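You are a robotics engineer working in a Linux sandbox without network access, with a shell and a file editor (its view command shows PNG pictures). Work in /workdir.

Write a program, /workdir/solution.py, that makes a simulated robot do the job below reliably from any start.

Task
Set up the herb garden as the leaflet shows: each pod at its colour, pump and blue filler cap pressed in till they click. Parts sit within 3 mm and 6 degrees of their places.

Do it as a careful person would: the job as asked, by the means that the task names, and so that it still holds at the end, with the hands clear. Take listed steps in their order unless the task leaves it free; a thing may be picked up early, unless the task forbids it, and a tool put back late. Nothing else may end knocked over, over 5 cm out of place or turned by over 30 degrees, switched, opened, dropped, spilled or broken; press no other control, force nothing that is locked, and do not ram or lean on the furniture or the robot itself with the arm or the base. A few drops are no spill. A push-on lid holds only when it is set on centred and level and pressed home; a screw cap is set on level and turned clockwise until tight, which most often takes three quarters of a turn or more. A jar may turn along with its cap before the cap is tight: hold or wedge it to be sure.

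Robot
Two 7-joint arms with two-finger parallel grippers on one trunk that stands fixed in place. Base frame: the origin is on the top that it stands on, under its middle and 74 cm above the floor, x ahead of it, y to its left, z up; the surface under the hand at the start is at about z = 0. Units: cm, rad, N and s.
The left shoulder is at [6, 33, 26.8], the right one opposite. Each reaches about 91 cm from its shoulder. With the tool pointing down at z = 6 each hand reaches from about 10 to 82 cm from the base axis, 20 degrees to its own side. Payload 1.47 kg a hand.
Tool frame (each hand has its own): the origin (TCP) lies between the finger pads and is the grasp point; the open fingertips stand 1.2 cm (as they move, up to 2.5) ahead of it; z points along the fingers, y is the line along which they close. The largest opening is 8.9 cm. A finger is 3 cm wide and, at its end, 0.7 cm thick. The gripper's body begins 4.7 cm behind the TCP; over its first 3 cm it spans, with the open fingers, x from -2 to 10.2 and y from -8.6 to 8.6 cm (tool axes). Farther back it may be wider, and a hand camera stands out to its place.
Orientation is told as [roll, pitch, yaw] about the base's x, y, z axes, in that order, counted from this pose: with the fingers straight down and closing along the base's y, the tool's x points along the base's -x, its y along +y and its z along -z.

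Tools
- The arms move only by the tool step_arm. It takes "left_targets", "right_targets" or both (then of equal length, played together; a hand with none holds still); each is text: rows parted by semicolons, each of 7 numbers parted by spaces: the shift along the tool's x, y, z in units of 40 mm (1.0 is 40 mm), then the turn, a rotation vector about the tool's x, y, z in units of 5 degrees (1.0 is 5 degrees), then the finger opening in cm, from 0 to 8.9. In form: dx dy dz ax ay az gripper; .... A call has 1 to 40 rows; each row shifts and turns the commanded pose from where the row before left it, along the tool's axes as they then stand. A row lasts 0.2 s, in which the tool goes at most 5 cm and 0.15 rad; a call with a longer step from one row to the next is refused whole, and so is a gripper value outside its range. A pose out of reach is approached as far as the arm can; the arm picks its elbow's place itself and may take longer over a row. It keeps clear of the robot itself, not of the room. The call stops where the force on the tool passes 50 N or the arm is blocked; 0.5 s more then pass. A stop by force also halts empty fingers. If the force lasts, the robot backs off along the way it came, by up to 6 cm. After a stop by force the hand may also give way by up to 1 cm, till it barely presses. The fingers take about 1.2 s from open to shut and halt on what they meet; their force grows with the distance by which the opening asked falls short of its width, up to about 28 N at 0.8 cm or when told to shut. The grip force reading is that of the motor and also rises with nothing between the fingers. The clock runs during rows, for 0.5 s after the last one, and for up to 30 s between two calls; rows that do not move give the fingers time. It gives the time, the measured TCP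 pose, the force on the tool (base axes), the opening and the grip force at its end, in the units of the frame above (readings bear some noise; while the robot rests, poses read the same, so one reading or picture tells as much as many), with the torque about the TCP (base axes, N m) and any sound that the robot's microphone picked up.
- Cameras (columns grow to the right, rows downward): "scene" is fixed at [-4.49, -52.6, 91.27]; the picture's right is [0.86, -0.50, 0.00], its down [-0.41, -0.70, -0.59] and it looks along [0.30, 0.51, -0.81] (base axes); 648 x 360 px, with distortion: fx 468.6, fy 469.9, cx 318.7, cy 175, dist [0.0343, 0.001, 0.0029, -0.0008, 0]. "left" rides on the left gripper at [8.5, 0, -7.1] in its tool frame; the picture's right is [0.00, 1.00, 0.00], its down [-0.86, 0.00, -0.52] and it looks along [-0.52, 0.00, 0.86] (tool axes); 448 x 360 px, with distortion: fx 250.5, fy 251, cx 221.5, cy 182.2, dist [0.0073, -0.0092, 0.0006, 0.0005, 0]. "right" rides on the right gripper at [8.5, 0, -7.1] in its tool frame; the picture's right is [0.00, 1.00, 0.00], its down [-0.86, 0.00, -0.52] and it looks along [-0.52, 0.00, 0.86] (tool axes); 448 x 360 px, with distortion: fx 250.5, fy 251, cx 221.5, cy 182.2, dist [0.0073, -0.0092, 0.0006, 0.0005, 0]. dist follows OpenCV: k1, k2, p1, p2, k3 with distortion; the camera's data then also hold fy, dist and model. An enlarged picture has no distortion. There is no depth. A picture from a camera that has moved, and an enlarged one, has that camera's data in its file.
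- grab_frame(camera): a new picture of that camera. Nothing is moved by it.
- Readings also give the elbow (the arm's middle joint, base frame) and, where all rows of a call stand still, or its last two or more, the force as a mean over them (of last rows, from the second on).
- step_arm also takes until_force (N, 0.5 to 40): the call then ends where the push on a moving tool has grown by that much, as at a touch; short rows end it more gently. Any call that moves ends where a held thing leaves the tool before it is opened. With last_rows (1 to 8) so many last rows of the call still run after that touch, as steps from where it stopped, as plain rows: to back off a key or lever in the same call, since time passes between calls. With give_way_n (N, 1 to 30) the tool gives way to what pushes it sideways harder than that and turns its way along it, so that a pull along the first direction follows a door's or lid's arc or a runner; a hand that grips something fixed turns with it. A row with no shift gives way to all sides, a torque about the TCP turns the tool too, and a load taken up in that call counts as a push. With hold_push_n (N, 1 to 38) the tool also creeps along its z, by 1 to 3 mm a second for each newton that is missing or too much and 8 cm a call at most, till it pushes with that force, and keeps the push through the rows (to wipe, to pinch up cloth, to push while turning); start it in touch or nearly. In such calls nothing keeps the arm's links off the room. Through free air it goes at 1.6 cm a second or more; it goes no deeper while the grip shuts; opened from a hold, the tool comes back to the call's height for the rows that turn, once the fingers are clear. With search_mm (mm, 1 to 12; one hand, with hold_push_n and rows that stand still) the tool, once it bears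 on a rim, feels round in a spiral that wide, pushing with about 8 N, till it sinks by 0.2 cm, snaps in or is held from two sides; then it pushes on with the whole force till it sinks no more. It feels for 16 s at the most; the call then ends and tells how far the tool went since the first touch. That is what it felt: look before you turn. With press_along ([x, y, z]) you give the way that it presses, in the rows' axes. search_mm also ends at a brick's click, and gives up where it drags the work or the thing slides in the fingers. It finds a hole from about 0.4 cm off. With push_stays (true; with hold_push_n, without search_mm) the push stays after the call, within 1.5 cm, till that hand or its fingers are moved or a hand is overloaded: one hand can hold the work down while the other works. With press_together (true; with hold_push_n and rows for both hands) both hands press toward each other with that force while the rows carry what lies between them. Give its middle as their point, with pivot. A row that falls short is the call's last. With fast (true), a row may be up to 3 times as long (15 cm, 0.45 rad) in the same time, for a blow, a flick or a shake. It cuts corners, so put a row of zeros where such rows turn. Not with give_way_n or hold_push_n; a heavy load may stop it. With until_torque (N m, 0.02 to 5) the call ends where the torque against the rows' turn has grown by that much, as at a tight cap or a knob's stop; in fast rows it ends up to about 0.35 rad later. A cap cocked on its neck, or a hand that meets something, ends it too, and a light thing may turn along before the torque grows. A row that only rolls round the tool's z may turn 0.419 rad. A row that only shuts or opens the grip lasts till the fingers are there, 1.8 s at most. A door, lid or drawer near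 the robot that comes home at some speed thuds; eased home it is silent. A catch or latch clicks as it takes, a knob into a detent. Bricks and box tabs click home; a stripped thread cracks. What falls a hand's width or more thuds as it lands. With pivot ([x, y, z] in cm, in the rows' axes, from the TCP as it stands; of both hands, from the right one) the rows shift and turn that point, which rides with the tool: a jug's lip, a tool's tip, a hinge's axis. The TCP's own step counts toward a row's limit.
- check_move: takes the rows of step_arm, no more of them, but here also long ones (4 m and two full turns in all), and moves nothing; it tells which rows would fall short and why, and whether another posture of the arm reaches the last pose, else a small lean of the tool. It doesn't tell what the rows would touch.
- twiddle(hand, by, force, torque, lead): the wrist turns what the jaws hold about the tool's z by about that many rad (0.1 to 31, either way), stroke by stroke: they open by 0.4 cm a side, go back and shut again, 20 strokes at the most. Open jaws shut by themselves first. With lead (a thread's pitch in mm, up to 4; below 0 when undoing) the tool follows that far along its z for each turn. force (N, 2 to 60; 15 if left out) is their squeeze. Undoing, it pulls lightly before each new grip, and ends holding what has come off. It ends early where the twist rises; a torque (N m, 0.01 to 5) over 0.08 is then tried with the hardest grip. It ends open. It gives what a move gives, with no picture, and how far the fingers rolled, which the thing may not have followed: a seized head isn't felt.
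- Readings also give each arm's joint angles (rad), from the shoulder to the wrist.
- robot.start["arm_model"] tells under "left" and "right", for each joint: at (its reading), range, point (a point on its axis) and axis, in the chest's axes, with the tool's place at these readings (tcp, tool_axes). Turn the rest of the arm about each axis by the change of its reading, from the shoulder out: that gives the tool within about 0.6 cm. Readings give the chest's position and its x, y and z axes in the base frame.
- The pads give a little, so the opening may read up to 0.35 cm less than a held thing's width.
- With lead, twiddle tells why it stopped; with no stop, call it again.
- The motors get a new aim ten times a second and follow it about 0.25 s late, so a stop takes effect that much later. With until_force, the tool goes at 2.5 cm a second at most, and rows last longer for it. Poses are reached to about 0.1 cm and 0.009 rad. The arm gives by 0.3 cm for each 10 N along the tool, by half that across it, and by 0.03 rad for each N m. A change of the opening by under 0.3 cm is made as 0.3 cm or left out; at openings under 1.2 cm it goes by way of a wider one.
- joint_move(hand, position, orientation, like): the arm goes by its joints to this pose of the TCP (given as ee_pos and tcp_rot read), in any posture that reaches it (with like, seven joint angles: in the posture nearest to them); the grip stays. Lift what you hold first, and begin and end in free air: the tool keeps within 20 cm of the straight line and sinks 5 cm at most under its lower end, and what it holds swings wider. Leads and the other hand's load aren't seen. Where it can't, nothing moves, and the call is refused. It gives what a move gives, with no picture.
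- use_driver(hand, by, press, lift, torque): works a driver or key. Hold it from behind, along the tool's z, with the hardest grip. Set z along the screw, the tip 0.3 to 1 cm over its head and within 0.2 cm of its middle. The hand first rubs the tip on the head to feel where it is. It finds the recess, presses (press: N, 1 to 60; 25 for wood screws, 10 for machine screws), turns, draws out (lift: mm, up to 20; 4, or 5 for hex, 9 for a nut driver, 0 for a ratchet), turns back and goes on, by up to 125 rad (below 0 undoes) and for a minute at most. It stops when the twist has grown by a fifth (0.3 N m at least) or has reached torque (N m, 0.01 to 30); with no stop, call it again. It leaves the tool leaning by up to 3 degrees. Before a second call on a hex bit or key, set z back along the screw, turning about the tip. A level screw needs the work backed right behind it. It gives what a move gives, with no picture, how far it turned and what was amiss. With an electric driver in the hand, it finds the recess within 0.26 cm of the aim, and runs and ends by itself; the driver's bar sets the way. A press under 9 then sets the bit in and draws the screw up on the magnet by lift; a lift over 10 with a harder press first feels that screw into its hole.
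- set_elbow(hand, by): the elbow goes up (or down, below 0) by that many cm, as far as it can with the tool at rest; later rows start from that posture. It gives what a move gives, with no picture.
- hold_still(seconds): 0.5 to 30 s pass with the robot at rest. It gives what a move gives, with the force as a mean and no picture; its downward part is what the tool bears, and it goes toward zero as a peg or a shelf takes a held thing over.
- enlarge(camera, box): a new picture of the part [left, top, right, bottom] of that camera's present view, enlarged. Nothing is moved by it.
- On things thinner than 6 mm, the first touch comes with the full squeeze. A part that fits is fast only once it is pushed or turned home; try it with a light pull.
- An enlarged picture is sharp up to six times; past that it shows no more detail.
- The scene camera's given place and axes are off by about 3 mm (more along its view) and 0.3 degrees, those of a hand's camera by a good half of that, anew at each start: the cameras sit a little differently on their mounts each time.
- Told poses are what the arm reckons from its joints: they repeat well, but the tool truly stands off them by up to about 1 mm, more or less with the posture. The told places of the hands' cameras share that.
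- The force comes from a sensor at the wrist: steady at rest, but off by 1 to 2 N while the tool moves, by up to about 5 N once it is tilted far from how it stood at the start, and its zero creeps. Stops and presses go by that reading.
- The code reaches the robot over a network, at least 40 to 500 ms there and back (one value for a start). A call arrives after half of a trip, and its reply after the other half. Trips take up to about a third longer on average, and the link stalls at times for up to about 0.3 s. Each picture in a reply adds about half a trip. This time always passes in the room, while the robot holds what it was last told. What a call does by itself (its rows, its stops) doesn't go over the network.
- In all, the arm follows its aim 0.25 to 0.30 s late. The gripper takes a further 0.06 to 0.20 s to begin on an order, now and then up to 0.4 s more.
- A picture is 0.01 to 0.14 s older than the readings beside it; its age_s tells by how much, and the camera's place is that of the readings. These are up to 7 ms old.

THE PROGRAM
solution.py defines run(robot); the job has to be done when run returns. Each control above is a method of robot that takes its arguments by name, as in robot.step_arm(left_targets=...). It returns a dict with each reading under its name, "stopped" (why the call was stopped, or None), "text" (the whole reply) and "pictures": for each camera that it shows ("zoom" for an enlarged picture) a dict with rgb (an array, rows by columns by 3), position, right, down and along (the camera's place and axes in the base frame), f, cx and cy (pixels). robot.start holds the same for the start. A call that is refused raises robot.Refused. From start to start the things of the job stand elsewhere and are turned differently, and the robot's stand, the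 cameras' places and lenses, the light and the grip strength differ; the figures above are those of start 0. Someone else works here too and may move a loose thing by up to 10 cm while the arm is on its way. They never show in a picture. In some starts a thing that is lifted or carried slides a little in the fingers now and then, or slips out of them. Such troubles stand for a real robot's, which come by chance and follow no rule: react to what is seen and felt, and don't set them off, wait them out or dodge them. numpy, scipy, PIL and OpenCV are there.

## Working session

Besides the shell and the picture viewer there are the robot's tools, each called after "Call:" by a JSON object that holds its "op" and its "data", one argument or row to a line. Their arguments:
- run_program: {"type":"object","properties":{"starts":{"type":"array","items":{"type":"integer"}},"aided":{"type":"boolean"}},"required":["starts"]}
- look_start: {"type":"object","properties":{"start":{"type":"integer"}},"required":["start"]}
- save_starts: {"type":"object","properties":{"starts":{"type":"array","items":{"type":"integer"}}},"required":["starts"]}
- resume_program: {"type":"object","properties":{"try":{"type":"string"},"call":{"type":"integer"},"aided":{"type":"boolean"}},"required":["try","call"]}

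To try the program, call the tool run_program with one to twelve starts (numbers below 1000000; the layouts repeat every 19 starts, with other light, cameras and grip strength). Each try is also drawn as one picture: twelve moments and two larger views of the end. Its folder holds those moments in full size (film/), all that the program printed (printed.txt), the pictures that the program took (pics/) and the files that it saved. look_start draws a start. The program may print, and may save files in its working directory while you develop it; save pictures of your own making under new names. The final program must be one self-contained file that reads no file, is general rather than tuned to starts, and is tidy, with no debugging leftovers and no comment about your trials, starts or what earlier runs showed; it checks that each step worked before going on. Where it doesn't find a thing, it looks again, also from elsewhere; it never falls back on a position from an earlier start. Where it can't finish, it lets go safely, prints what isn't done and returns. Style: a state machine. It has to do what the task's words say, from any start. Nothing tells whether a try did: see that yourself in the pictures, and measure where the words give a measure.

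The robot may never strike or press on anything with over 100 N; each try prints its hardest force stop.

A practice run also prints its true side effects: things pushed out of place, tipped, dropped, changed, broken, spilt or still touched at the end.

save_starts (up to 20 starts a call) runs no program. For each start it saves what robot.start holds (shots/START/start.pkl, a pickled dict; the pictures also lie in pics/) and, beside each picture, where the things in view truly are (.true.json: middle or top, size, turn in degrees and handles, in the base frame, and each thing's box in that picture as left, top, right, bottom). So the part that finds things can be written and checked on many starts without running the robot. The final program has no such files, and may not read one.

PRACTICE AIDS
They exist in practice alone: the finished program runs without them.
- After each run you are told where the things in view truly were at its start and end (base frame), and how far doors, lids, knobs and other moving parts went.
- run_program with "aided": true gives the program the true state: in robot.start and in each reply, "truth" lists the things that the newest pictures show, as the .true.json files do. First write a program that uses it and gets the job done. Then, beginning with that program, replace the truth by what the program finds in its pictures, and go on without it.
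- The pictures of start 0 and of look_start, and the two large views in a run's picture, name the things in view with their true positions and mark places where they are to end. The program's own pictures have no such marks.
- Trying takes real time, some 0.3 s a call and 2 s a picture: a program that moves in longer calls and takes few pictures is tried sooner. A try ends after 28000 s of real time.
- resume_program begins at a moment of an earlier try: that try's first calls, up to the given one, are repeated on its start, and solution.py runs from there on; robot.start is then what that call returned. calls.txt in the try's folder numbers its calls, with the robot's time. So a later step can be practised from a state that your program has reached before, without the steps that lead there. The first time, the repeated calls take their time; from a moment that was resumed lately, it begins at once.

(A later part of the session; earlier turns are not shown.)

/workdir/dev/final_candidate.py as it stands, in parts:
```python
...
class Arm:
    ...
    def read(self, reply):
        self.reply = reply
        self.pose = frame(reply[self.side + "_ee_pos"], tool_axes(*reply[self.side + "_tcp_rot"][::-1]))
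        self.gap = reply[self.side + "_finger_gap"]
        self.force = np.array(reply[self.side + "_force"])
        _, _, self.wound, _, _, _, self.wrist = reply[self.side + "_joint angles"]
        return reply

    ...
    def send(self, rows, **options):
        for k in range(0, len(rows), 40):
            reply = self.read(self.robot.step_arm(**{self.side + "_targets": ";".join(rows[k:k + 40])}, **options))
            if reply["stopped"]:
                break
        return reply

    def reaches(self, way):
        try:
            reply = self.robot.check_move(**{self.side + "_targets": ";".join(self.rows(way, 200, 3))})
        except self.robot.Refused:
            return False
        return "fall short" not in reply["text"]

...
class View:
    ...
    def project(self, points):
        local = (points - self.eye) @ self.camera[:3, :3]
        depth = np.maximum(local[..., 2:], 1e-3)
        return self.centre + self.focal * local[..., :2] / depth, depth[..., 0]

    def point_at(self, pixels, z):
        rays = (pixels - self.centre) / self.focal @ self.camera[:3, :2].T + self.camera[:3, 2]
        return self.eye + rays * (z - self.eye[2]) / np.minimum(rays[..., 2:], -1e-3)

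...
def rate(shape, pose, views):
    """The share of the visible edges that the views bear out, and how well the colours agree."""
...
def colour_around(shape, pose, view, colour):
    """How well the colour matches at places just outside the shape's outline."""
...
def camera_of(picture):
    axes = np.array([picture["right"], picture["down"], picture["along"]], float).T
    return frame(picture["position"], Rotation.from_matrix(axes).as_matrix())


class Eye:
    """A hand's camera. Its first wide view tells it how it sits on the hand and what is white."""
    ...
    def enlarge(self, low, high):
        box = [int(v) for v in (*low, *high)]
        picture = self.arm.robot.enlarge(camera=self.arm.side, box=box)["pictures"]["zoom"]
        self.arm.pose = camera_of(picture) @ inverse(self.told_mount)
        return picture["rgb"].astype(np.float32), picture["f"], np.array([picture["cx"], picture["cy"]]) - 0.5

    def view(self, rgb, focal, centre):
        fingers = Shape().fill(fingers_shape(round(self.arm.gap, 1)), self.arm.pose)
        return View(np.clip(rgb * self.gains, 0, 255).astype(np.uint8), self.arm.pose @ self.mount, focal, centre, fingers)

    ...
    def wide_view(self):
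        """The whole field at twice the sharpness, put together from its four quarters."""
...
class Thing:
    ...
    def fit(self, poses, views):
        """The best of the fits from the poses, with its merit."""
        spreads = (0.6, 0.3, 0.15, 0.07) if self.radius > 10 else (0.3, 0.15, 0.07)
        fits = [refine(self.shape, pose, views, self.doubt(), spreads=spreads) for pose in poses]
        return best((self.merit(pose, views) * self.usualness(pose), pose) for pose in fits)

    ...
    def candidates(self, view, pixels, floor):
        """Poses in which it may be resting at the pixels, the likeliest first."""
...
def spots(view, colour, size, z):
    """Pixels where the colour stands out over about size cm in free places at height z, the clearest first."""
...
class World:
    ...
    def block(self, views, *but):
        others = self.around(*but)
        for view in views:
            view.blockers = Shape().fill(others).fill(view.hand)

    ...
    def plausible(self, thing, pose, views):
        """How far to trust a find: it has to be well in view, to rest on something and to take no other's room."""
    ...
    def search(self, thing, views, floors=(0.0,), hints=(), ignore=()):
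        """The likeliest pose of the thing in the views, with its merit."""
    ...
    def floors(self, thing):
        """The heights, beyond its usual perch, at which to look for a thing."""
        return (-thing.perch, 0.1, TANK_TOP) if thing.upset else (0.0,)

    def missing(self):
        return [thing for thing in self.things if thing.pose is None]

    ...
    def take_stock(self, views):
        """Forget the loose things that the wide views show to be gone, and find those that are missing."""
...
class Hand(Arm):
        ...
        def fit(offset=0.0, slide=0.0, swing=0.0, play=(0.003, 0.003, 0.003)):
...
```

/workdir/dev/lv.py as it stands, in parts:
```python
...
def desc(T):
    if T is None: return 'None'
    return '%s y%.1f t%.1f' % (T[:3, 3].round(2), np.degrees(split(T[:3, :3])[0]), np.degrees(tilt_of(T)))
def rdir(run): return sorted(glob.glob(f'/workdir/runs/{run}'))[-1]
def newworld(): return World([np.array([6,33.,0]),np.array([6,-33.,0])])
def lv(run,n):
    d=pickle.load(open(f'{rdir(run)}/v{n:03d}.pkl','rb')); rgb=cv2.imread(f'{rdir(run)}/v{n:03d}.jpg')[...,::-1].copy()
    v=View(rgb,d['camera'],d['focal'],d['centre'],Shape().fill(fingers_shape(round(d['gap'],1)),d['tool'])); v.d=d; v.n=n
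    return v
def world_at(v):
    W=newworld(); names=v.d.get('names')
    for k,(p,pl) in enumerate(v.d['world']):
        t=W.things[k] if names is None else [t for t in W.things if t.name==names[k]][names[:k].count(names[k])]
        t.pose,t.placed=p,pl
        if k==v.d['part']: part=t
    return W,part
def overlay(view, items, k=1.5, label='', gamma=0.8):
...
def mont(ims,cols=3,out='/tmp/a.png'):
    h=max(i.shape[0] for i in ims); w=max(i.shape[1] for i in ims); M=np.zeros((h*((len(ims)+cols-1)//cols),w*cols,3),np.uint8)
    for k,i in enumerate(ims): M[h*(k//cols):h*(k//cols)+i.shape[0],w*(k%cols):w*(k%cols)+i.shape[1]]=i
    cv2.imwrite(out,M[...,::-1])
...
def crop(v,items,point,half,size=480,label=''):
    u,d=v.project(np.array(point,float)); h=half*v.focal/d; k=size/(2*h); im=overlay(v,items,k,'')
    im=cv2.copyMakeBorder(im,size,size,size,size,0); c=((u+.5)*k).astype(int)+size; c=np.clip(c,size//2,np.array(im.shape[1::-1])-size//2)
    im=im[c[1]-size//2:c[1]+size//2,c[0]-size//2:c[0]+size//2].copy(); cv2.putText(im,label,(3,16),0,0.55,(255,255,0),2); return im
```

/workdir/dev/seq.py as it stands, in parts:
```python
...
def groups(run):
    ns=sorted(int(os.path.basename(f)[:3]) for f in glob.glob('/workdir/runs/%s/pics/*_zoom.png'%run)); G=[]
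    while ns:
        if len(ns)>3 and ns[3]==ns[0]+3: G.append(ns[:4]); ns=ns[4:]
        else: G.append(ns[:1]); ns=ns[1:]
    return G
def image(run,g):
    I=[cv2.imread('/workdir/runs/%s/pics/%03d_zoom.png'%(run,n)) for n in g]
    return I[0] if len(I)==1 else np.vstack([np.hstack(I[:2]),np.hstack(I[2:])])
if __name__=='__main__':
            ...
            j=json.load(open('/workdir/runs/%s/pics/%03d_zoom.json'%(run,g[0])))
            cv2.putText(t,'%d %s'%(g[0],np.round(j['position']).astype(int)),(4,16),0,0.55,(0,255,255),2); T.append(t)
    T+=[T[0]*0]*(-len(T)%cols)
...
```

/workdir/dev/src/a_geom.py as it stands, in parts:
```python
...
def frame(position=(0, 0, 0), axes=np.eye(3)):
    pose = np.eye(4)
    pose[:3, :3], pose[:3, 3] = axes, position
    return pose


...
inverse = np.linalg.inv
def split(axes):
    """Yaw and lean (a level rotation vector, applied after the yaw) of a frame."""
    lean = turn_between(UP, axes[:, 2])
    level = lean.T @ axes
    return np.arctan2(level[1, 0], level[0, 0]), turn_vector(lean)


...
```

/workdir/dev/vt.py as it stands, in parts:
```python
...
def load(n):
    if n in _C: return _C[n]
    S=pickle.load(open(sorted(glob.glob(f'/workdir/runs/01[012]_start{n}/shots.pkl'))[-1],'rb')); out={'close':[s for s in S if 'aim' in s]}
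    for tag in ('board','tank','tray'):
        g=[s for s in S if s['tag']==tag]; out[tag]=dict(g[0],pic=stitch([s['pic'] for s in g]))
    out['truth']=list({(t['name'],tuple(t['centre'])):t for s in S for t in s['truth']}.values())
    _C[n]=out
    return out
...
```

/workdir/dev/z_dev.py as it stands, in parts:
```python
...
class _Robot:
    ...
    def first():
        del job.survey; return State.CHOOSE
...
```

View /tmp/a201.png

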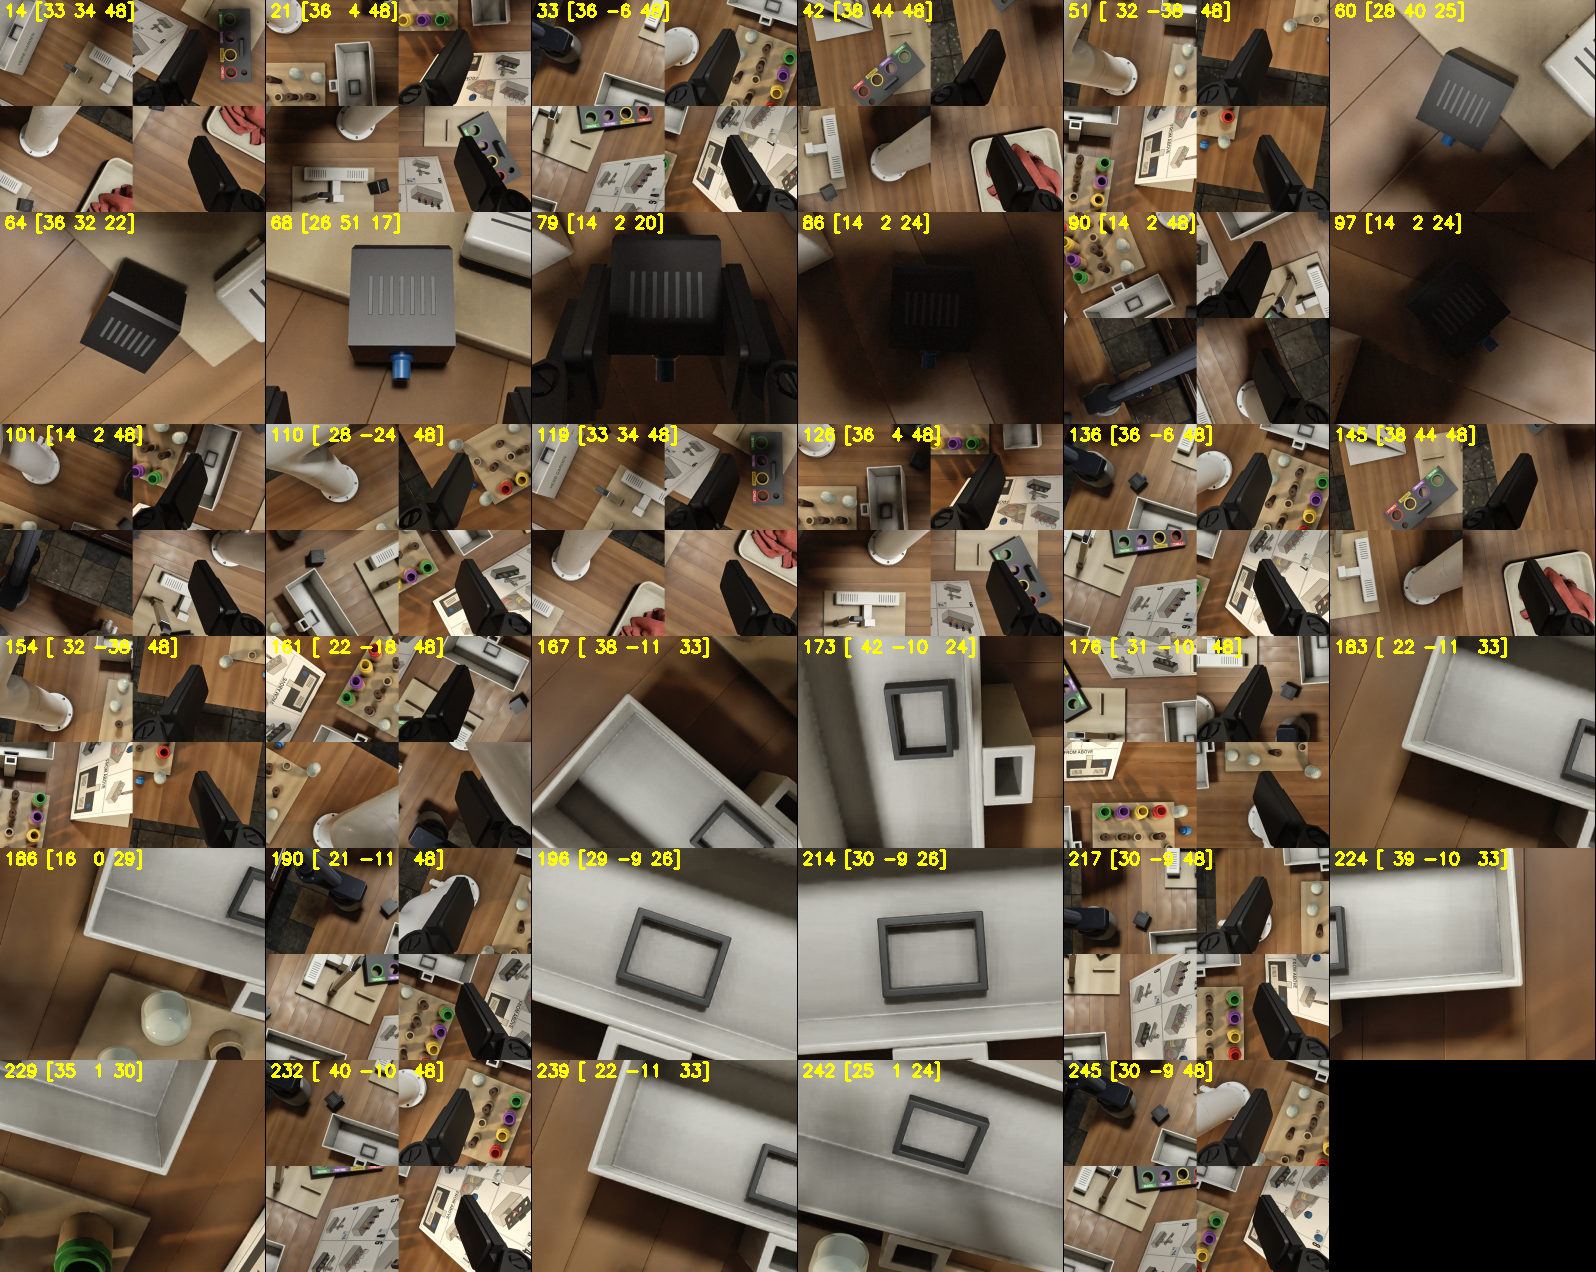

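View /tmp/a204.png

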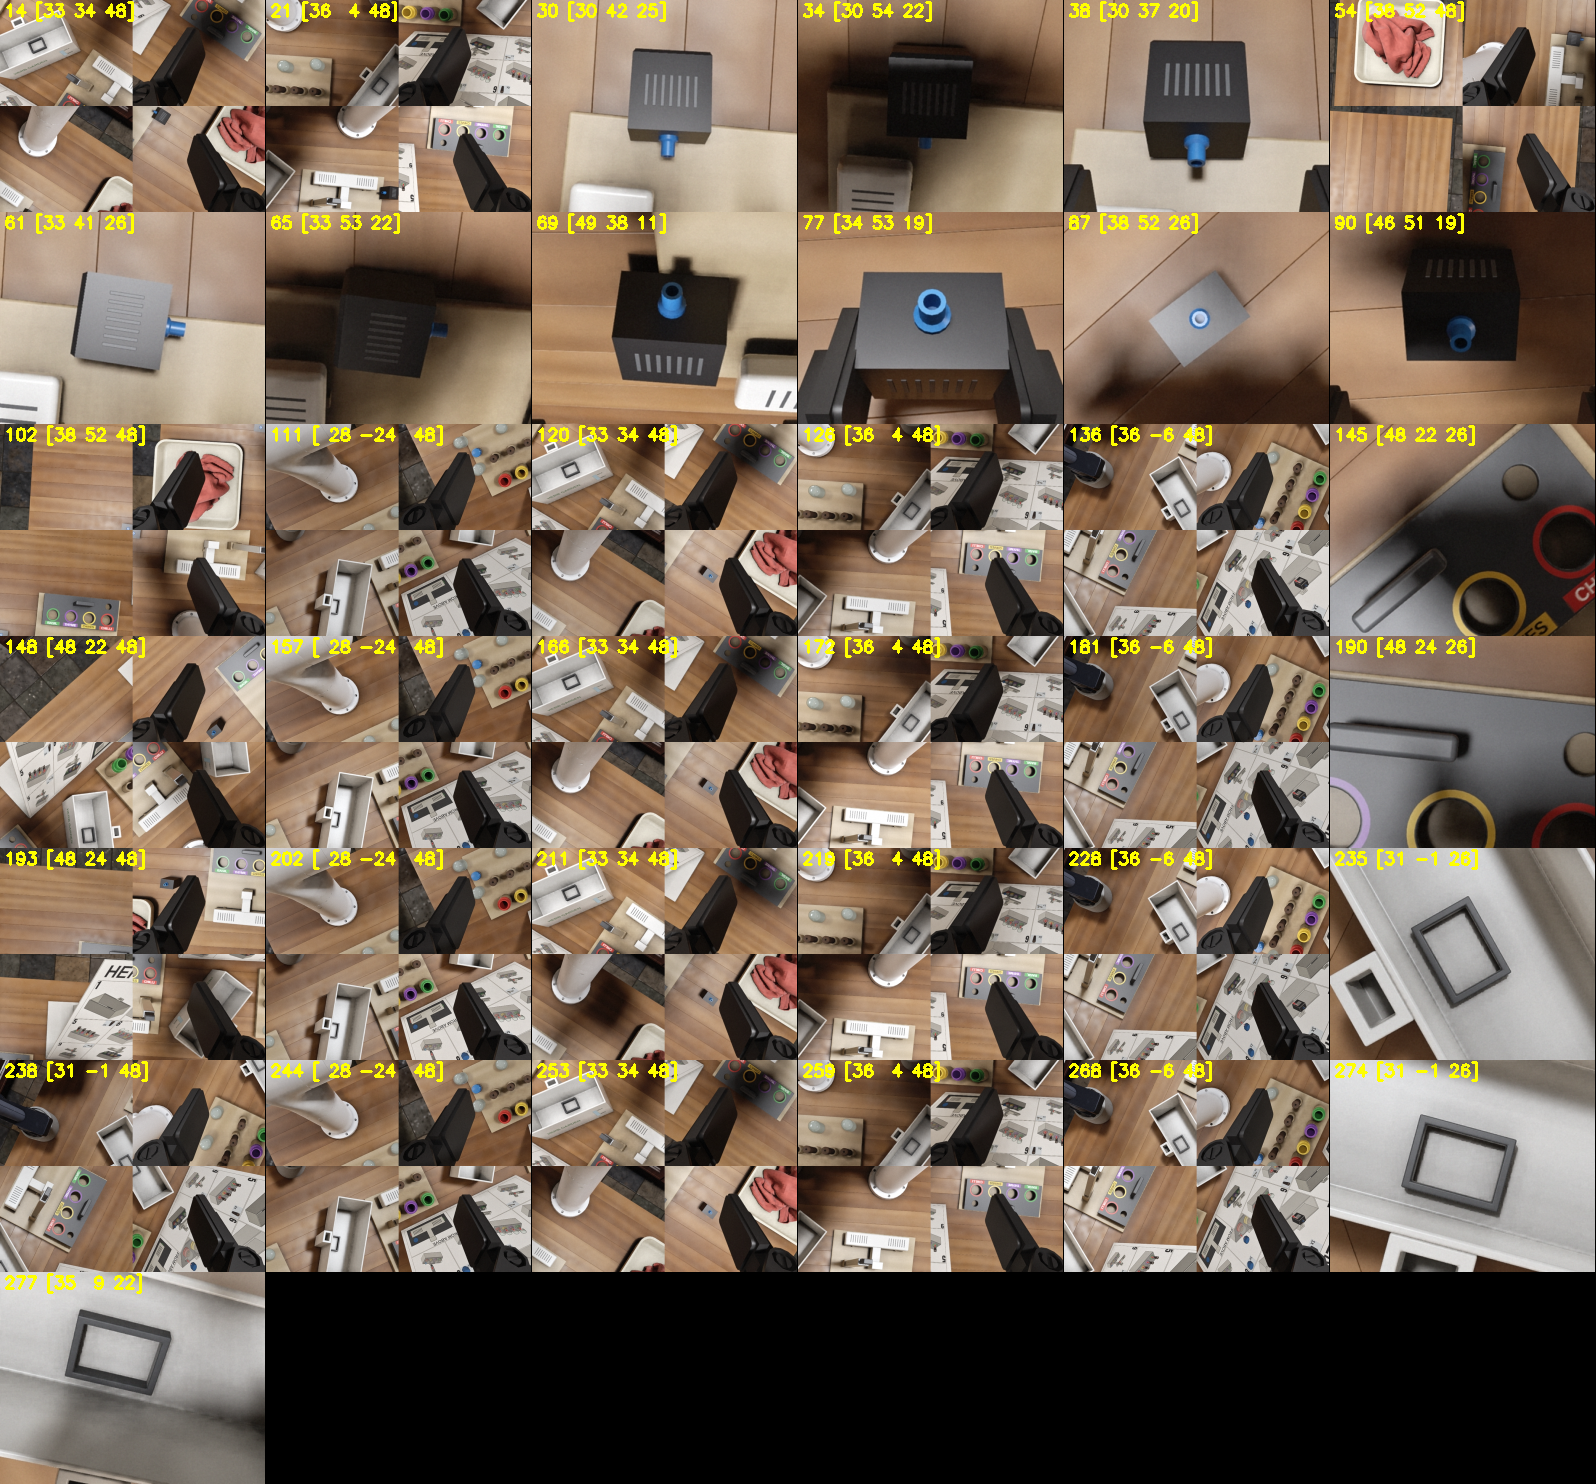

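```bash
cd /workdir/dev; sed -i 's/np.vstack(\[np.hstack(I\[:2\]),np.hstack(I\[2:\])\])/np.hstack([np.vstack(I[:2]),np.vstack(I[2:])])/' seq.py; cat jb.py; cat lv.py; cat /tmp/t3.py; cat /tmp/s1.py; cat /tmp/s2.py; cat /tmp/s6.py; grep -n "def pump_shape" -A16 src/c_shapes.py
```

```text
exec(open('/workdir/dev/lv.py').read())
import os
class R:
    Refused=KeyError
def jobs(run): return sorted(glob.glob(rdir(run)+'/job_*.pkl'),key=lambda f:int(f.split('_')[-1][:-4]))
_OV={}
def loadjob(path):
    d=pickle.load(open(path,'rb')); r=R(); r.start=d['start']
    for p in r.start['pictures'].values(): p['rgb']=np.zeros(p['rgb'],np.uint8)
    J=Job(r)
    for t,a in zip(J.world.things+J.steps,d['things']+d['steps']): t.__dict__.update(a)
    for folder,n in d['overviews']:
        key=(os.path.basename(folder or os.path.dirname(path)),n)
        if key not in _OV:
            if len(_OV)>8: _OV.clear()
            _OV[key]=lv(*key)
        J.world.overviews.append(_OV[key])
    J.step=next((s for s in J.steps if not s.done),None)
    if J.step: J.step.part=min((p for p in J.step.parts if not p.placed),key=lambda p:p.failures)
    return J
def chain(J):
    st=J.step; part=st.part; out=[]
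    for rep in range(5):
        first='left' if part.centre()[1]>0 else 'right'; c=None
        sides=sorted([s for s,h in J.hands.items() if np.linalg.norm(part.centre()-h.base)<75],key=lambda s:s!=first)
        for att,side in itertools.product(('seated','upright','lying','inverted'),sides):
            h=J.hands[side]; T=st.targets() if att=='seated' else h.rests_for(part,dict(upright=UPRIGHT,lying=LYING,inverted=INVERTED)[att])
            G=[*grips_on(part),*(rough_grips_on(part) if att in('lying','inverted') else ())]
            if att=='seated' and st.clicks: G=[g for g in G if -g.pose[2,2]>np.cos(.35)]
            c=next(iter(h.good_grips(part,G,T)),None)
            if c: break
        if not c: return out+['NONE']
        g,t=c; out.append('%s%s p%.0f%s'%(side[0],att[:2],np.degrees(np.arccos(-np.clip(g.pose[2,2],-1,1))),' R%.1f'%g.width if not isinstance(g.point,tuple) else ''))
        if att=='seated': return out
        part.pose=shifted(t.pose,-UP*carry(t.pose,part.shape.skin)[:,2].min()); out[-1]+='^'*bool(apart(t.pose,part.pose)[0]>.1)
    return out+['LOOP']
# load saved dev views
import sys,pickle,time,glob
exec(''.join(open(f).read() for f in sorted(glob.glob('/workdir/dev/src/*.py'))))
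np.set_printoptions(precision=2,suppress=True,linewidth=200)
def desc(T):
    if T is None: return 'None'
    return '%s y%.1f t%.1f' % (T[:3, 3].round(2), np.degrees(split(T[:3, :3])[0]), np.degrees(tilt_of(T)))
def rdir(run): return sorted(glob.glob(f'/workdir/runs/{run}'))[-1]
def newworld(): return World([np.array([6,33.,0]),np.array([6,-33.,0])])
def lv(run,n):
    d=pickle.load(open(f'{rdir(run)}/v{n:03d}.pkl','rb')); rgb=cv2.imread(f'{rdir(run)}/v{n:03d}.jpg')[...,::-1].copy()
    v=View(rgb,d['camera'],d['focal'],d['centre'],Shape().fill(fingers_shape(round(d['gap'],1)),d['tool'])); v.d=d; v.n=n
    return v
def world_at(v):
    W=newworld(); names=v.d.get('names')
    for k,(p,pl) in enumerate(v.d['world']):
        t=W.things[k] if names is None else [t for t in W.things if t.name==names[k]][names[:k].count(names[k])]
        t.pose,t.placed=p,pl
        if k==v.d['part']: part=t
    return W,part
def overlay(view, items, k=1.5, label='', gamma=0.8):
    im=cv2.resize((255*(view.rgb/255.)**gamma).astype(np.uint8),None,fx=k,fy=k,interpolation=cv2.INTER_CUBIC)
    for shape,pose in items:
        if pose is None: continue
        pts,_,off,w=edge_offsets(shape,pose,view,0.06)
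        if not len(pts): continue
        for (u,v),ww in zip((view.project(pts)[0]+0.5)*k-0.5,w):
            cv2.circle(im,(int(round(u*16)),int(round(v*16))),20,(0,255,0) if ww>0.4 else (255,0,0),-1,cv2.LINE_AA,4)
    cv2.putText(im,label,(3,16),0,0.55,(255,255,0),2)
    return im
def mont(ims,cols=3,out='/tmp/a.png'):
    h=max(i.shape[0] for i in ims); w=max(i.shape[1] for i in ims); M=np.zeros((h*((len(ims)+cols-1)//cols),w*cols,3),np.uint8)
    for k,i in enumerate(ims): M[h*(k//cols):h*(k//cols)+i.shape[0],w*(k%cols):w*(k%cols)+i.shape[1]]=i
    cv2.imwrite(out,M[...,::-1])
def tune(build,params,cases,rounds=3,step=0.08,spread=0.03):
    P=dict(params)
    def score(P):
        sh=build(**P); tot=[]
        for p0,views,doubt,axes in cases:
            F=refine(sh,p0,views,doubt,axes,(0.25,0.15,0.08,0.04))
            w=np.concatenate([edge_offsets(sh,F,v,spread)[3] for v in views]); tot.append(w.mean() if len(w) else 0)
        return np.mean(tot)
    best=score(P); first=best
    for r in range(rounds):
        for k in P:
            for sg in (1,-1):
                moved=False
                while True:
                    Q=dict(P); Q[k]=round(P[k]+sg*step,3); s=score(Q)
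                    if s>best+1e-4: P,best,moved=Q,s,True
                    else: break
                if moved: break
        step/=2
    print(build.__name__,len(cases),'%.3f->%.3f'%(first,best),P,flush=True); return P
def crop(v,items,point,half,size=480,label=''):
    u,d=v.project(np.array(point,float)); h=half*v.focal/d; k=size/(2*h); im=overlay(v,items,k,'')
    im=cv2.copyMakeBorder(im,size,size,size,size,0); c=((u+.5)*k).astype(int)+size; c=np.clip(c,size//2,np.array(im.shape[1::-1])-size//2)
    im=im[c[1]-size//2:c[1]+size//2,c[0]-size//2:c[0]+size//2].copy(); cv2.putText(im,label,(3,16),0,0.55,(255,255,0),2); return im
exec(open('/workdir/dev/lv.py').read())
ims=[]
for run,ns in eval(sys.argv[1]):
  for n in ns:
    v=lv(run,n); W,p=world_at(v); W.block([v],p)
    ims.append(overlay(v,[(p.shape,p.pose)] if len(sys.argv)<3 else [],400/v.size[0],run[-2:]+' '+str(n)+' '+p.name))
mont(ims,4)
exec(open('/workdir/dev/lv.py').read())
import re
stat={}
for r in sorted(sum((glob.glob('/workdir/runs/'+g) for g in sys.argv[1].split()),[])):
    run=r.split('/')[-1]
    for n in re.findall(r'seated v(\d+) ',open(r+'/log.txt').read()):
        d=pickle.load(open(f"{r}/v{int(n):03d}.pkl","rb"))
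        if len(sys.argv)>2 and d["names"][d["part"]] not in sys.argv[2]: continue
        v=lv(run,int(n)); W,p=world_at(v); p.upset=True; an=W.garden()[1]; a=an.pose; seat=p.pose; W.adjust_garden(v,an); seat=an.pose@inverse(a)@seat; W.block([v],p)
        pose = refine(p.shape, seat, [v], (0.2, 0.2, 0.05, 0.02, 0.02, 0.05)); m=p.merit(pose,[v]); e=rate(p.shape,pose,[v])[0]
        rival, q = p.fit(p.alternatives(shifted(seat, 0.5 * UP)), [v]); k=p.name.split()[-1]
        if m<.33 or m/rival<.88: print(run,n,k,'e%.2f %.2f %.2f'%(e,m,m/rival),carry(inverse(seat)@q,p.middle)-p.middle,'t%.0f'%np.degrees(tilt_of(q)))
        stat.setdefault(k,[]).append([e,m,m/rival])
for k,a in stat.items(): print(k,len(a),np.median(a,0),np.min(a,0))
exec(open('/workdir/dev/lv.py').read())
import re
stat={}
for r in sorted(sum((glob.glob('/workdir/runs/'+g) for g in sys.argv[1].split()),[])):
    run=r.split('/')[-1]
    for n,ok in re.findall(r'confirm v(\d+) [a-z ]+ (True|False)',open(r+'/log.txt').read()):
        if len(sys.argv)>2 and not re.search("confirm v%s %s"%(n,sys.argv[2]),open(r+"/log.txt").read()): continue
        n=int(n); V=[lv(run,n-1),lv(run,n)]; W,p=world_at(V[0]); p.upset=True; t0=time.time()
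        sc,pose=W.search(p,V[:1],W.floors(p),[p.pose]); W.settle(p,pose,V[:1]); t1=np.degrees(tilt_of(p.pose)); rr=W.confirm(p,V); t2=np.degrees(tilt_of(p.pose))
        m=[p.merit(p.pose,[v]) for v in V]; k=p.name.split()[-1]
        if not rr or ok=='False' or (max(t1,t2)>3 and k!='pump') or abs(t1-t2)>6 or sc<.4 or m[1]<.35 or m[1]<.65*m[0]: print(run[1:3],run[9:],n,k,ok,rr,'%.2f'%sc,np.array(m),'t%.0f t%.0f'%(t1,t2),flush=True)
        stat.setdefault(k,[]).append([sc,*m,time.time()-t0])
for k,a in stat.items(): print(k,len(a),np.median(a,0),np.min(a,0))
exec(open('/workdir/dev/lv.py').read())
import re
NewHand=Hand
exec(open('/tmp/f_plan_old.py').read()); OldHand=Hand
cnt=0
for r in sorted(sum((glob.glob('/workdir/runs/'+g) for g in sys.argv[1].split()),[])):
    run=r.split('/')[-1]
    for n in re.findall(r'in hand v(\d+) ',open(r+'/log.txt').read()):
        d=pickle.load(open(f'{r}/v{int(n):03d}.pkl','rb'))
        if d['names'][d['part']] not in ('deck','post','hood','pump'): continue
        v=lv(run,int(n)); out=[]
        for H in (OldHand,NewHand):
            W,p=world_at(v); h=H.__new__(H); h.world=W; h.load=p; h.pose=d['tool']; p0=p.pose
            h.grip=Grip(inverse(p.pose)@h.pose,1,p.hold[0],0); ok=h.measure_grip(v); out.append((ok,p.pose,p.merit(p.pose,[v])))
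        cnt+=1
        if apart(out[0][1],out[1][1])[0]>0.01 or out[0][0]!=out[1][0]:
            print(run,n,p.name,*['%s %.2f sw%.0f %s|'%(ok,m,np.degrees(apart(P,p0)[1]),(inverse(p0)@P)[:3,3]) for ok,P,m in out],flush=True)
print(cnt)
186:def pump_shape():
187-    shape = Shape().box(span(2), span(1.4), (0, PUMP_TOP), outline=False)
188-    shape.rectangle(span(2), span(1.4), 0).rectangle(span(2), span(1.4), PUMP_TOP)
189-    shape.turned([(0.28, PUMP_TOP), (0.28, 5.2)]).ring(0.5, 4.25, step=0.2)
190-    for x, y, _ in grid((-2, 2), (-1.4, 1.4), 0):
191-        shape.line((x, y, 0), (x, y, PUMP_TOP))
192-    for x, y, _ in grid(np.add.outer(np.linspace(-1.2, 1.2, 7), (-0.08, 0.08)).ravel(), (-1.4, 1.4), 0):
193-        shape.line((x, y, 1.2), (x, y, 3.0), 0.9, (0, 1, 0))
194-    shape.patch("grey", grid((-1.6, 0, 1.6), (-1.41, 1.41), (0.5, 3.6)))
195-    shape.patch("grey", grid((-2.01, 2.01), (-0.8, 0.8), (0.8, 2.2, 3.6)))
196-    shape.patch("grey", grid((-1.5, 1.5), (-0.8, 0.8), (-0.01, PUMP_TOP + 0.01)))
197-    return shape.patch("blue", np.vstack([circle(0.29, 4.5, 6), circle(0.29, 4.9, 6), circle(0.4, 4.26, 6)]))
198-
199-
200-def deck_shape():
201-    """Origin on the underside of the plate, where it meets the tank's rim."""
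202-    shape = Shape(0.6).box(span(12), span(5), (0, DECK_TOP))
```

```bash
cd /workdir/dev; cat > conv.py <<'E'
# conv.py run : make vNNN.jpg/.pkl (NNN = picture number) from a clean run's pics
exec(open('/workdir/dev/lv.py').read())
import json,types; from seq import groups
run=sys.argv[1]; R=rdir(run)
def pic(name):
    j=json.load(open(f'{R}/pics/{name}.json')); j['rgb']=cv2.imread(f'{R}/pics/{name}.png')[...,::-1]; return j
Q=[]; robot=types.SimpleNamespace(start={'pictures':{s:pic('000_'+s) for s in ('left','right')}},enlarge=lambda **k:{'pictures':{'zoom':Q.pop(0)}})
MOUNT=camera_of(dict(position=[8.5,0,-7.1],right=[0,1,0],down=[-.857,0,-.515],along=[-.515,0,.857]))
eyes={s:Eye(types.SimpleNamespace(robot=robot,side=s,gap=8.9,pose=camera_of(robot.start['pictures'][s])@inverse(MOUNT))) for s in ('left','right')}
fs={}; W=newworld(); first=[]
for k,g in enumerate(groups(R.split('/')[-1])):
    Q[:]=[pic('%03d_zoom'%n) for n in g]; key=(Q[0]['f'],Q[0]['cx'],Q[0]['cy'])
    if k<2: fs[key]=('right','left')[k]
    side=fs.get(key) or ('left' if Q[0]['position'][1]>0 else 'right'); e=eyes[side]
    v=e.wide_view() if len(g)==4 else e.view(*e.enlarge((0,0),(1,1)))
    if k<3: first.append(v)
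    if k==2: W.take_stock(first); print([t.name for t in W.missing()])
    cv2.imwrite(f'{R}/v{g[0]:03d}.jpg',v.rgb[...,::-1],[cv2.IMWRITE_JPEG_QUALITY,100,cv2.IMWRITE_JPEG_SAMPLING_FACTOR,cv2.IMWRITE_JPEG_SAMPLING_FACTOR_444])
    pickle.dump(dict(camera=v.camera,focal=v.focal,centre=v.centre,tool=e.arm.pose,gap=8.9,side=side,world=[(t.pose,t.placed) for t in W.things],names=[t.name for t in W.things],part=W.things.index(W.pump)),open(f'{R}/v{g[0]:03d}.pkl','wb'))
print({s:e.gains for s,e in eyes.items()})
E
export OMP_NUM_THREADS=1; python conv.py 038_start201 & python conv.py 038_start204; wait
cat > /tmp/p1.py <<'E'
exec(open('/workdir/dev/lv.py').read())
ims=[]
for run,ns,at in (('038_start204',(102,120,148,166,193),(38,52,2)),('038_start201',(86,90,97,101,110,136,161),(14,2,1.5))):
  for n in ns:
    v=lv(run,n); W,p=world_at(v); p.pose=None; p.upset=True
    sc,pose=W.search(p,[v],W.floors(p)); W.block([v],p,W.pod_board)
    sp={c:[int(np.linalg.norm(v.point_at(x,1.5)[:2]-at[:2])) for x in spots(v,c,s,1.5)] for c,s in p.cues.items()}
    W.block([v],p); s2,p2=p.fit(p.candidates(v,[v.project(np.array(at,float))[0]],-p.perch)[:3],[v])
    print(run,n,'%.2f'%sc,desc(pose),sp,'| at %.2f'%s2,desc(p2),'plaus %.2f'%W.plausible(p,p2,[v]),np.array(rate(p.shape,p2,[v])),colour_around(p.shape,p2,v,'grey').mean().round(2),'grain %.2f'%v.grain,flush=True)
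    ims.append(crop(v,[(p.shape,p2)],at,10 if v.size[0]>500 else 6,400,run[-3:]+' %d'%n))
mont(ims,4)
E
python /tmp/p1.py
```

```text
['cap']
{'left': array([0.98, 0.99, 1.04]), 'right': array([0.98, 0.99, 1.04])}
['dome', 'dome']
{'left': array([1.01, 1.  , 1.  ]), 'right': array([1.01, 1.  , 0.99])}
038_start204 102 0.55 [38.19 51.97  0.75] y82.5 t3.0 {'grey': [0, 31, 35, 43, 15], 'blue': [0]} | at 0.54 [37.9  52.01  0.76] y82.3 t3.1 plaus 1.00 [0.77 0.68] 0.16 grain 1.35
038_start204 120 0.54 [37.69 51.78  0.4 ] y82.6 t1.1 {'grey': [54, 0, 60, 50, 38], 'blue': [0]} | at 0.53 [37.69 51.78  0.41] y82.6 t1.1 plaus 1.00 [0.72 0.73] 0.13 grain 1.34
038_start204 148 0.56 [38.02 52.28 -0.23] y82.7 t1.5 {'grey': [49, 54, 60, 0, 25], 'blue': [2]} | at 0.56 [38.02 52.28 -0.23] y82.7 t1.5 plaus 1.00 [0.77 0.62] 0.01 grain 1.36
038_start204 166 0.54 [37.66 51.79  0.34] y82.4 t1.1 {'grey': [54, 1, 60, 37, 51], 'blue': [1]} | at 0.54 [37.66 51.79  0.34] y82.4 t1.1 plaus 1.00 [0.73 0.74] 0.14 grain 1.35
038_start204 193 0.55 [38.08 52.13  0.29] y83.0 t1.1 {'grey': [58, 46, 1, 24, 15], 'blue': [2]} | at 0.55 [38.08 52.14  0.28] y83.0 t1.1 plaus 1.00 [0.75 0.62] 0.01 grain 1.32
038_start201 86 0.18 [13.09 -0.96  4.14] y69.9 t95.4 {'grey': [0], 'blue': [1]} | at 0.19 [13.03 -0.65  2.  ] y149.1 t94.8 plaus 1.00 [0.37 0.34] 0.0 grain 2.16
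038_start201 90 0.48 [13.08 -0.55  1.39] y156.6 t92.3 {'grey': [0, 14, 27, 30, 26], 'blue': [1]} | at 0.48 [13.08 -0.55  1.39] y156.6 t92.4 plaus 1.00 [0.65 0.69] 0.01 grain 1.80
038_start201 97 0.19 [12.75 -0.62  2.05] y154.8 t96.5 {'grey': [0, 9], 'blue': [1]} | at 0.19 [12.75 -0.62  2.08] y154.8 t96.6 plaus 1.00 [0.38 0.37] 0.0 grain 1.91
038_start201 101 0.56 [12.97 -0.51  1.17] y154.7 t92.7 {'grey': [0, 13, 26, 20, 30], 'blue': [1]} | at 0.55 [12.96 -0.52  1.11] y154.9 t92.8 plaus 1.00 [0.68 0.82] 0.01 grain 1.72
038_start201 110 0.44 [12.85 -0.2   1.54] y155.9 t91.6 {'grey': [0, 26, 11, 68, 18], 'blue': [54, 2]} | at 0.44 [12.86 -0.21  1.56] y155.9 t91.6 plaus 1.00 [0.69 0.58] 0.03 grain 1.29
038_start201 136 0.56 [13.32 -0.28  1.91] y154.5 t89.8 {'grey': [0, 13, 27, 19, 23], 'blue': [2]} | at 0.56 [13.32 -0.28  1.91] y154.5 t89.8 plaus 1.00 [0.76 0.7 ] 0.0 grain 1.28
038_start201 161 0.36 [13.11 -0.75  1.56] y155.7 t92.5 {'grey': [0, 27, 19, 66, 36], 'blue': [54, 1]} | at 0.36 [13.11 -0.74  1.53] y155.7 t92.4 plaus 1.00 [0.6  0.61] 0.17 grain 1.25
```

View /tmp/a.png

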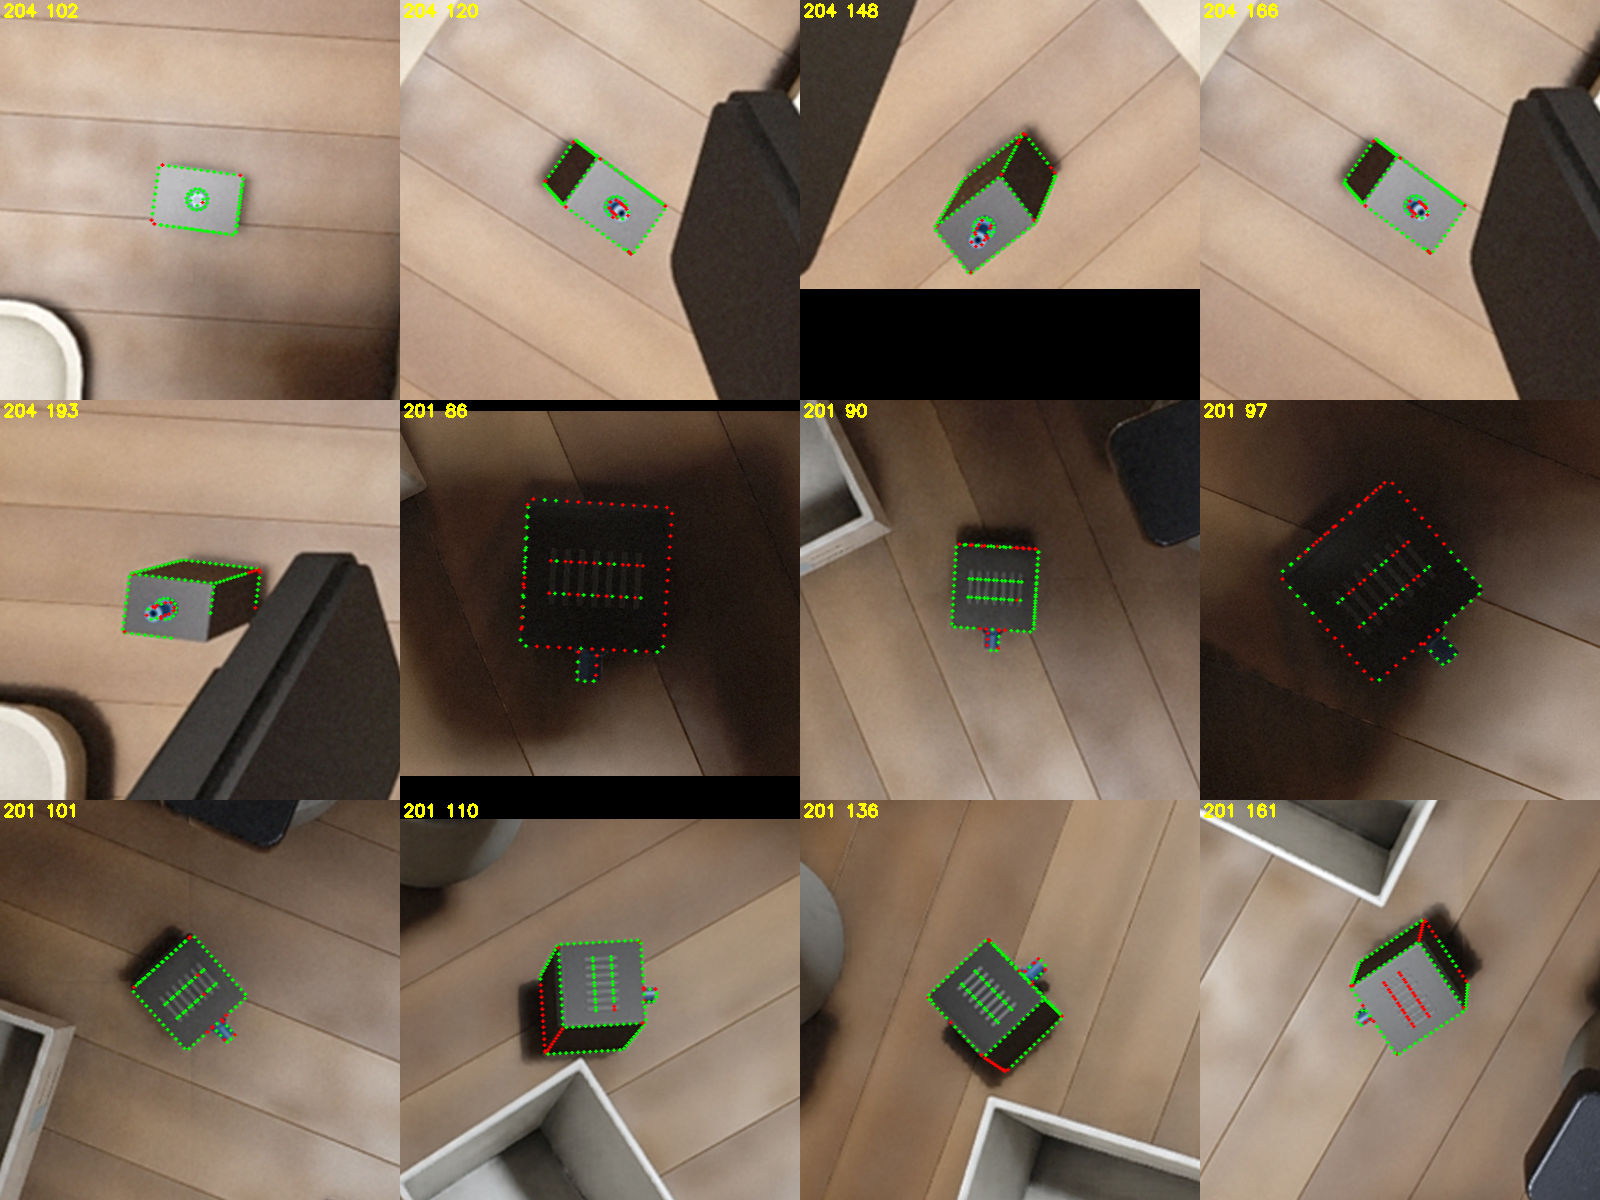

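```bash
cd /workdir/runs/038_start204; awk '{printf "%s %s %s | ", $1,$2,$4}' calls.txt | sed 's/step_arm/S/g; s/enlarge/E/g; s/check_move/c/g' | tr '|' '\n' | sed -n '28,100p;415,445p' | tr '\n' '|'; echo; cd /workdir/dev; cat > /tmp/p2.py <<'E'
exec(open('/workdir/dev/lv.py').read())
run='038_start204'; ims=[]
for n in (30,34,38,61,65,69,87,90,457,460,470,476):
    v=lv(run,n); W,p=world_at(v); p.pose=None; p.upset=True
    sc,pose=W.search(p,[v],W.floors(p)); T=v.d['tool']
    print(n,'%.2f'%sc,desc(pose),'tool in part',(inverse(pose)@T@frame([0,0,7]))[:3,3],'z',(inverse(pose)@T)[:3,2],'y',(inverse(pose)@T)[:3,1],flush=True)
    ims.append(overlay(v,[(p.shape,pose)],400/v.size[0],str(n)))
mont(ims,4)
E
OMP_NUM_THREADS=1 python /tmp/p2.py; grep -h "Slipped" ../runs/02[6-9]*/log.txt ../runs/03*/log.txt | sort | uniq -c; grep -c Slipped ../runs/02[6-9]*/log.txt ../runs/03*/log.txt | grep -v ":0"
```

```text
 28 70.9 E | 29 73.4 c | 30 77.0 S | 31 77.0 E | 32 78.1 S | 33 81.5 S | 34 82.2 S | 35 83.0 S | 36 84.5 S | 37 85.7 S | 38 86.2 c | 39 91.1 S | 40 92.4 S | 41 94.6 S | 42 94.7 c | 43 98.3 S | 44 98.3 E | 45 98.5 E | 46 98.6 E | 47 98.7 E | 48 104.7 c | 49 108.0 S | 50 108.1 E | 51 109.9 c | 52 112.4 S | 53 112.5 E | 54 116.9 c | 55 122.3 S | 56 122.3 E | 57 123.4 S | 58 126.9 S | 59 128.5 S | 60 129.9 S | 61 130.3 c | 62 135.1 S | 63 135.2 E | 64 139.2 S | 65 140.4 S | 66 142.1 S | 67 144.4 S | 68 146.1 joint_move | 69 146.2 c | 70 149.6 S | 71 149.7 E | 72 151.9 c | 73 155.7 S | 74 155.7 E | 75 156.7 S | 76 160.3 S | 77 161.0 S | 78 162.6 S | 79 164.2 S | 80 165.5 S | 81 167.7 S | 82 167.8 c | 83 170.8 S | 84 170.8 E | 85 170.9 E | 86 171.0 E | 87 171.1 E | 88 176.3 c | 89 179.5 S | 90 179.6 c | 91 184.3 S | 92 184.4 E | 93 184.5 E | 94 184.7 E | 95 184.8 E | 96 185.0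 c | 97 189.8 S | 98 189.9 c | 99 194.7 S | 100 194.7 E | 415 868.7 c | 416 872.5 S | 417 872.5 E | 418 873.5 S | 419 877.1 S | 420 878.0 S | 421 879.5 S | 422 881.0 S | 423 882.3 S | 424 884.5 S | 425 884.6 c | 426 887.6 S | 427 887.6 E | 428 887.7 E | 429 887.8 E | 430 887.9 E | 431 893.5 c | 432 897.5 S | 433 897.6 E | 434 902.6 S | 435 904.5 joint_move | 436 904.6 c | 437 907.0 S | 438 907.0 E | 439 907.1 E | 440 907.3 E | 441 907.4 E | 442 913.5 c | 443 918.6 S | 444 918.7 c | 445 923.5 S |
30 0.59 [30.51 44.94  1.51] y-2.8 t74.0 tool in part [-0.22  6.31  4.42] z [-0.02 -0.68 -0.73] y [ 1.    0.02 -0.04]
34 0.41 [30.51 45.09  1.51] y-3.7 t78.3 tool in part [-0.51  6.5   0.54] z [ 0.01 -0.98 -0.2 ] y [ 1.    0.02 -0.05]
38 0.58 [30.29 40.95  2.7 ] y178.4 t106.9 tool in part [-0.08  1.25  0.26] z [-0.01 -0.43  0.9 ] y [-1.    0.02 -0.  ]
61 0.50 [30.63 41.4   2.18] y80.1 t86.1 tool in part [-0.03  6.92  2.82] z [ 0.52 -0.84 -0.14] y [ 0.15 -0.07  0.99]
65 0.35 [30.47 41.86  2.74] y83.3 t91.8 tool in part [3.22 4.95 1.75] z [-0.05 -1.    0.03] y [0.16 0.03 0.99]
69 0.63 [30.73 41.28  1.99] y81.1 t89.1 tool in part [0.07 2.15 3.12] z [ 0.06 -0.8  -0.6 ] y [-1.   -0.08 -0.  ]
87 0.74 [38.27 52.06  0.28] y82.0 t4.9 tool in part [ 0.47 -0.4   9.3 ] z [-0.37 -0.36 -0.86] y [-0.79  0.6   0.09]
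90 0.53 [38.21 52.03  0.14] y81.9 t2.2 tool in part [-0.17  0.08  4.43] z [-0.01  0.04 -1.  ] y [-1.   -0.    0.01]
457 0.75 [38.13 52.17  0.26] y82.6 t4.1 tool in part [ 0.41 -0.05  8.97] z [-0.37 -0.38 -0.85] y [-0.79  0.61  0.07]
460 0.53 [38.19 52.07  0.04] y82.0 t2.7 tool in part [-0.01 -0.06  4.53] z [-0.02  0.04 -1.  ] y [-1.   -0.01  0.02]
470 0.55 [37.8  51.63  0.58] y90.4 t3.3 tool in part [-1.04 -0.95 31.15] z [ 0.04 -0.49 -0.87] y [-1.    0.01 -0.05]
476 0.18 [48.62 29.65  3.83] y-100.4 t108.6 tool in part [-7.18 -0.54  2.66] z [ 0.9   0.42 -0.1 ] y [-0.28  0.74  0.61]
      4   !! TROUBLE Slipped the cap slipped out of the fingers
      1   !! TROUBLE Slipped the dome slipped out of the fingers
      1   !! TROUBLE Slipped the hood slipped out of the fingers
      3   !! TROUBLE Slipped the pump slipped out of the fingers
      1   !! TROUBLE Slipped the red pod slipped out of the fingers
      1   !! TROUBLE Slipped the yellow pod slipped out of the fingers
../runs/029_start113/log.txt:1
../runs/030_start116/log.txt:4
../runs/033_start123/log.txt:1
../runs/033_start124/log.txt:1
../runs/033_start125/log.txt:1
../runs/035_start133/log.txt:1
../runs/035_start134/log.txt:1
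../runs/036_start135/log.txt:1
```

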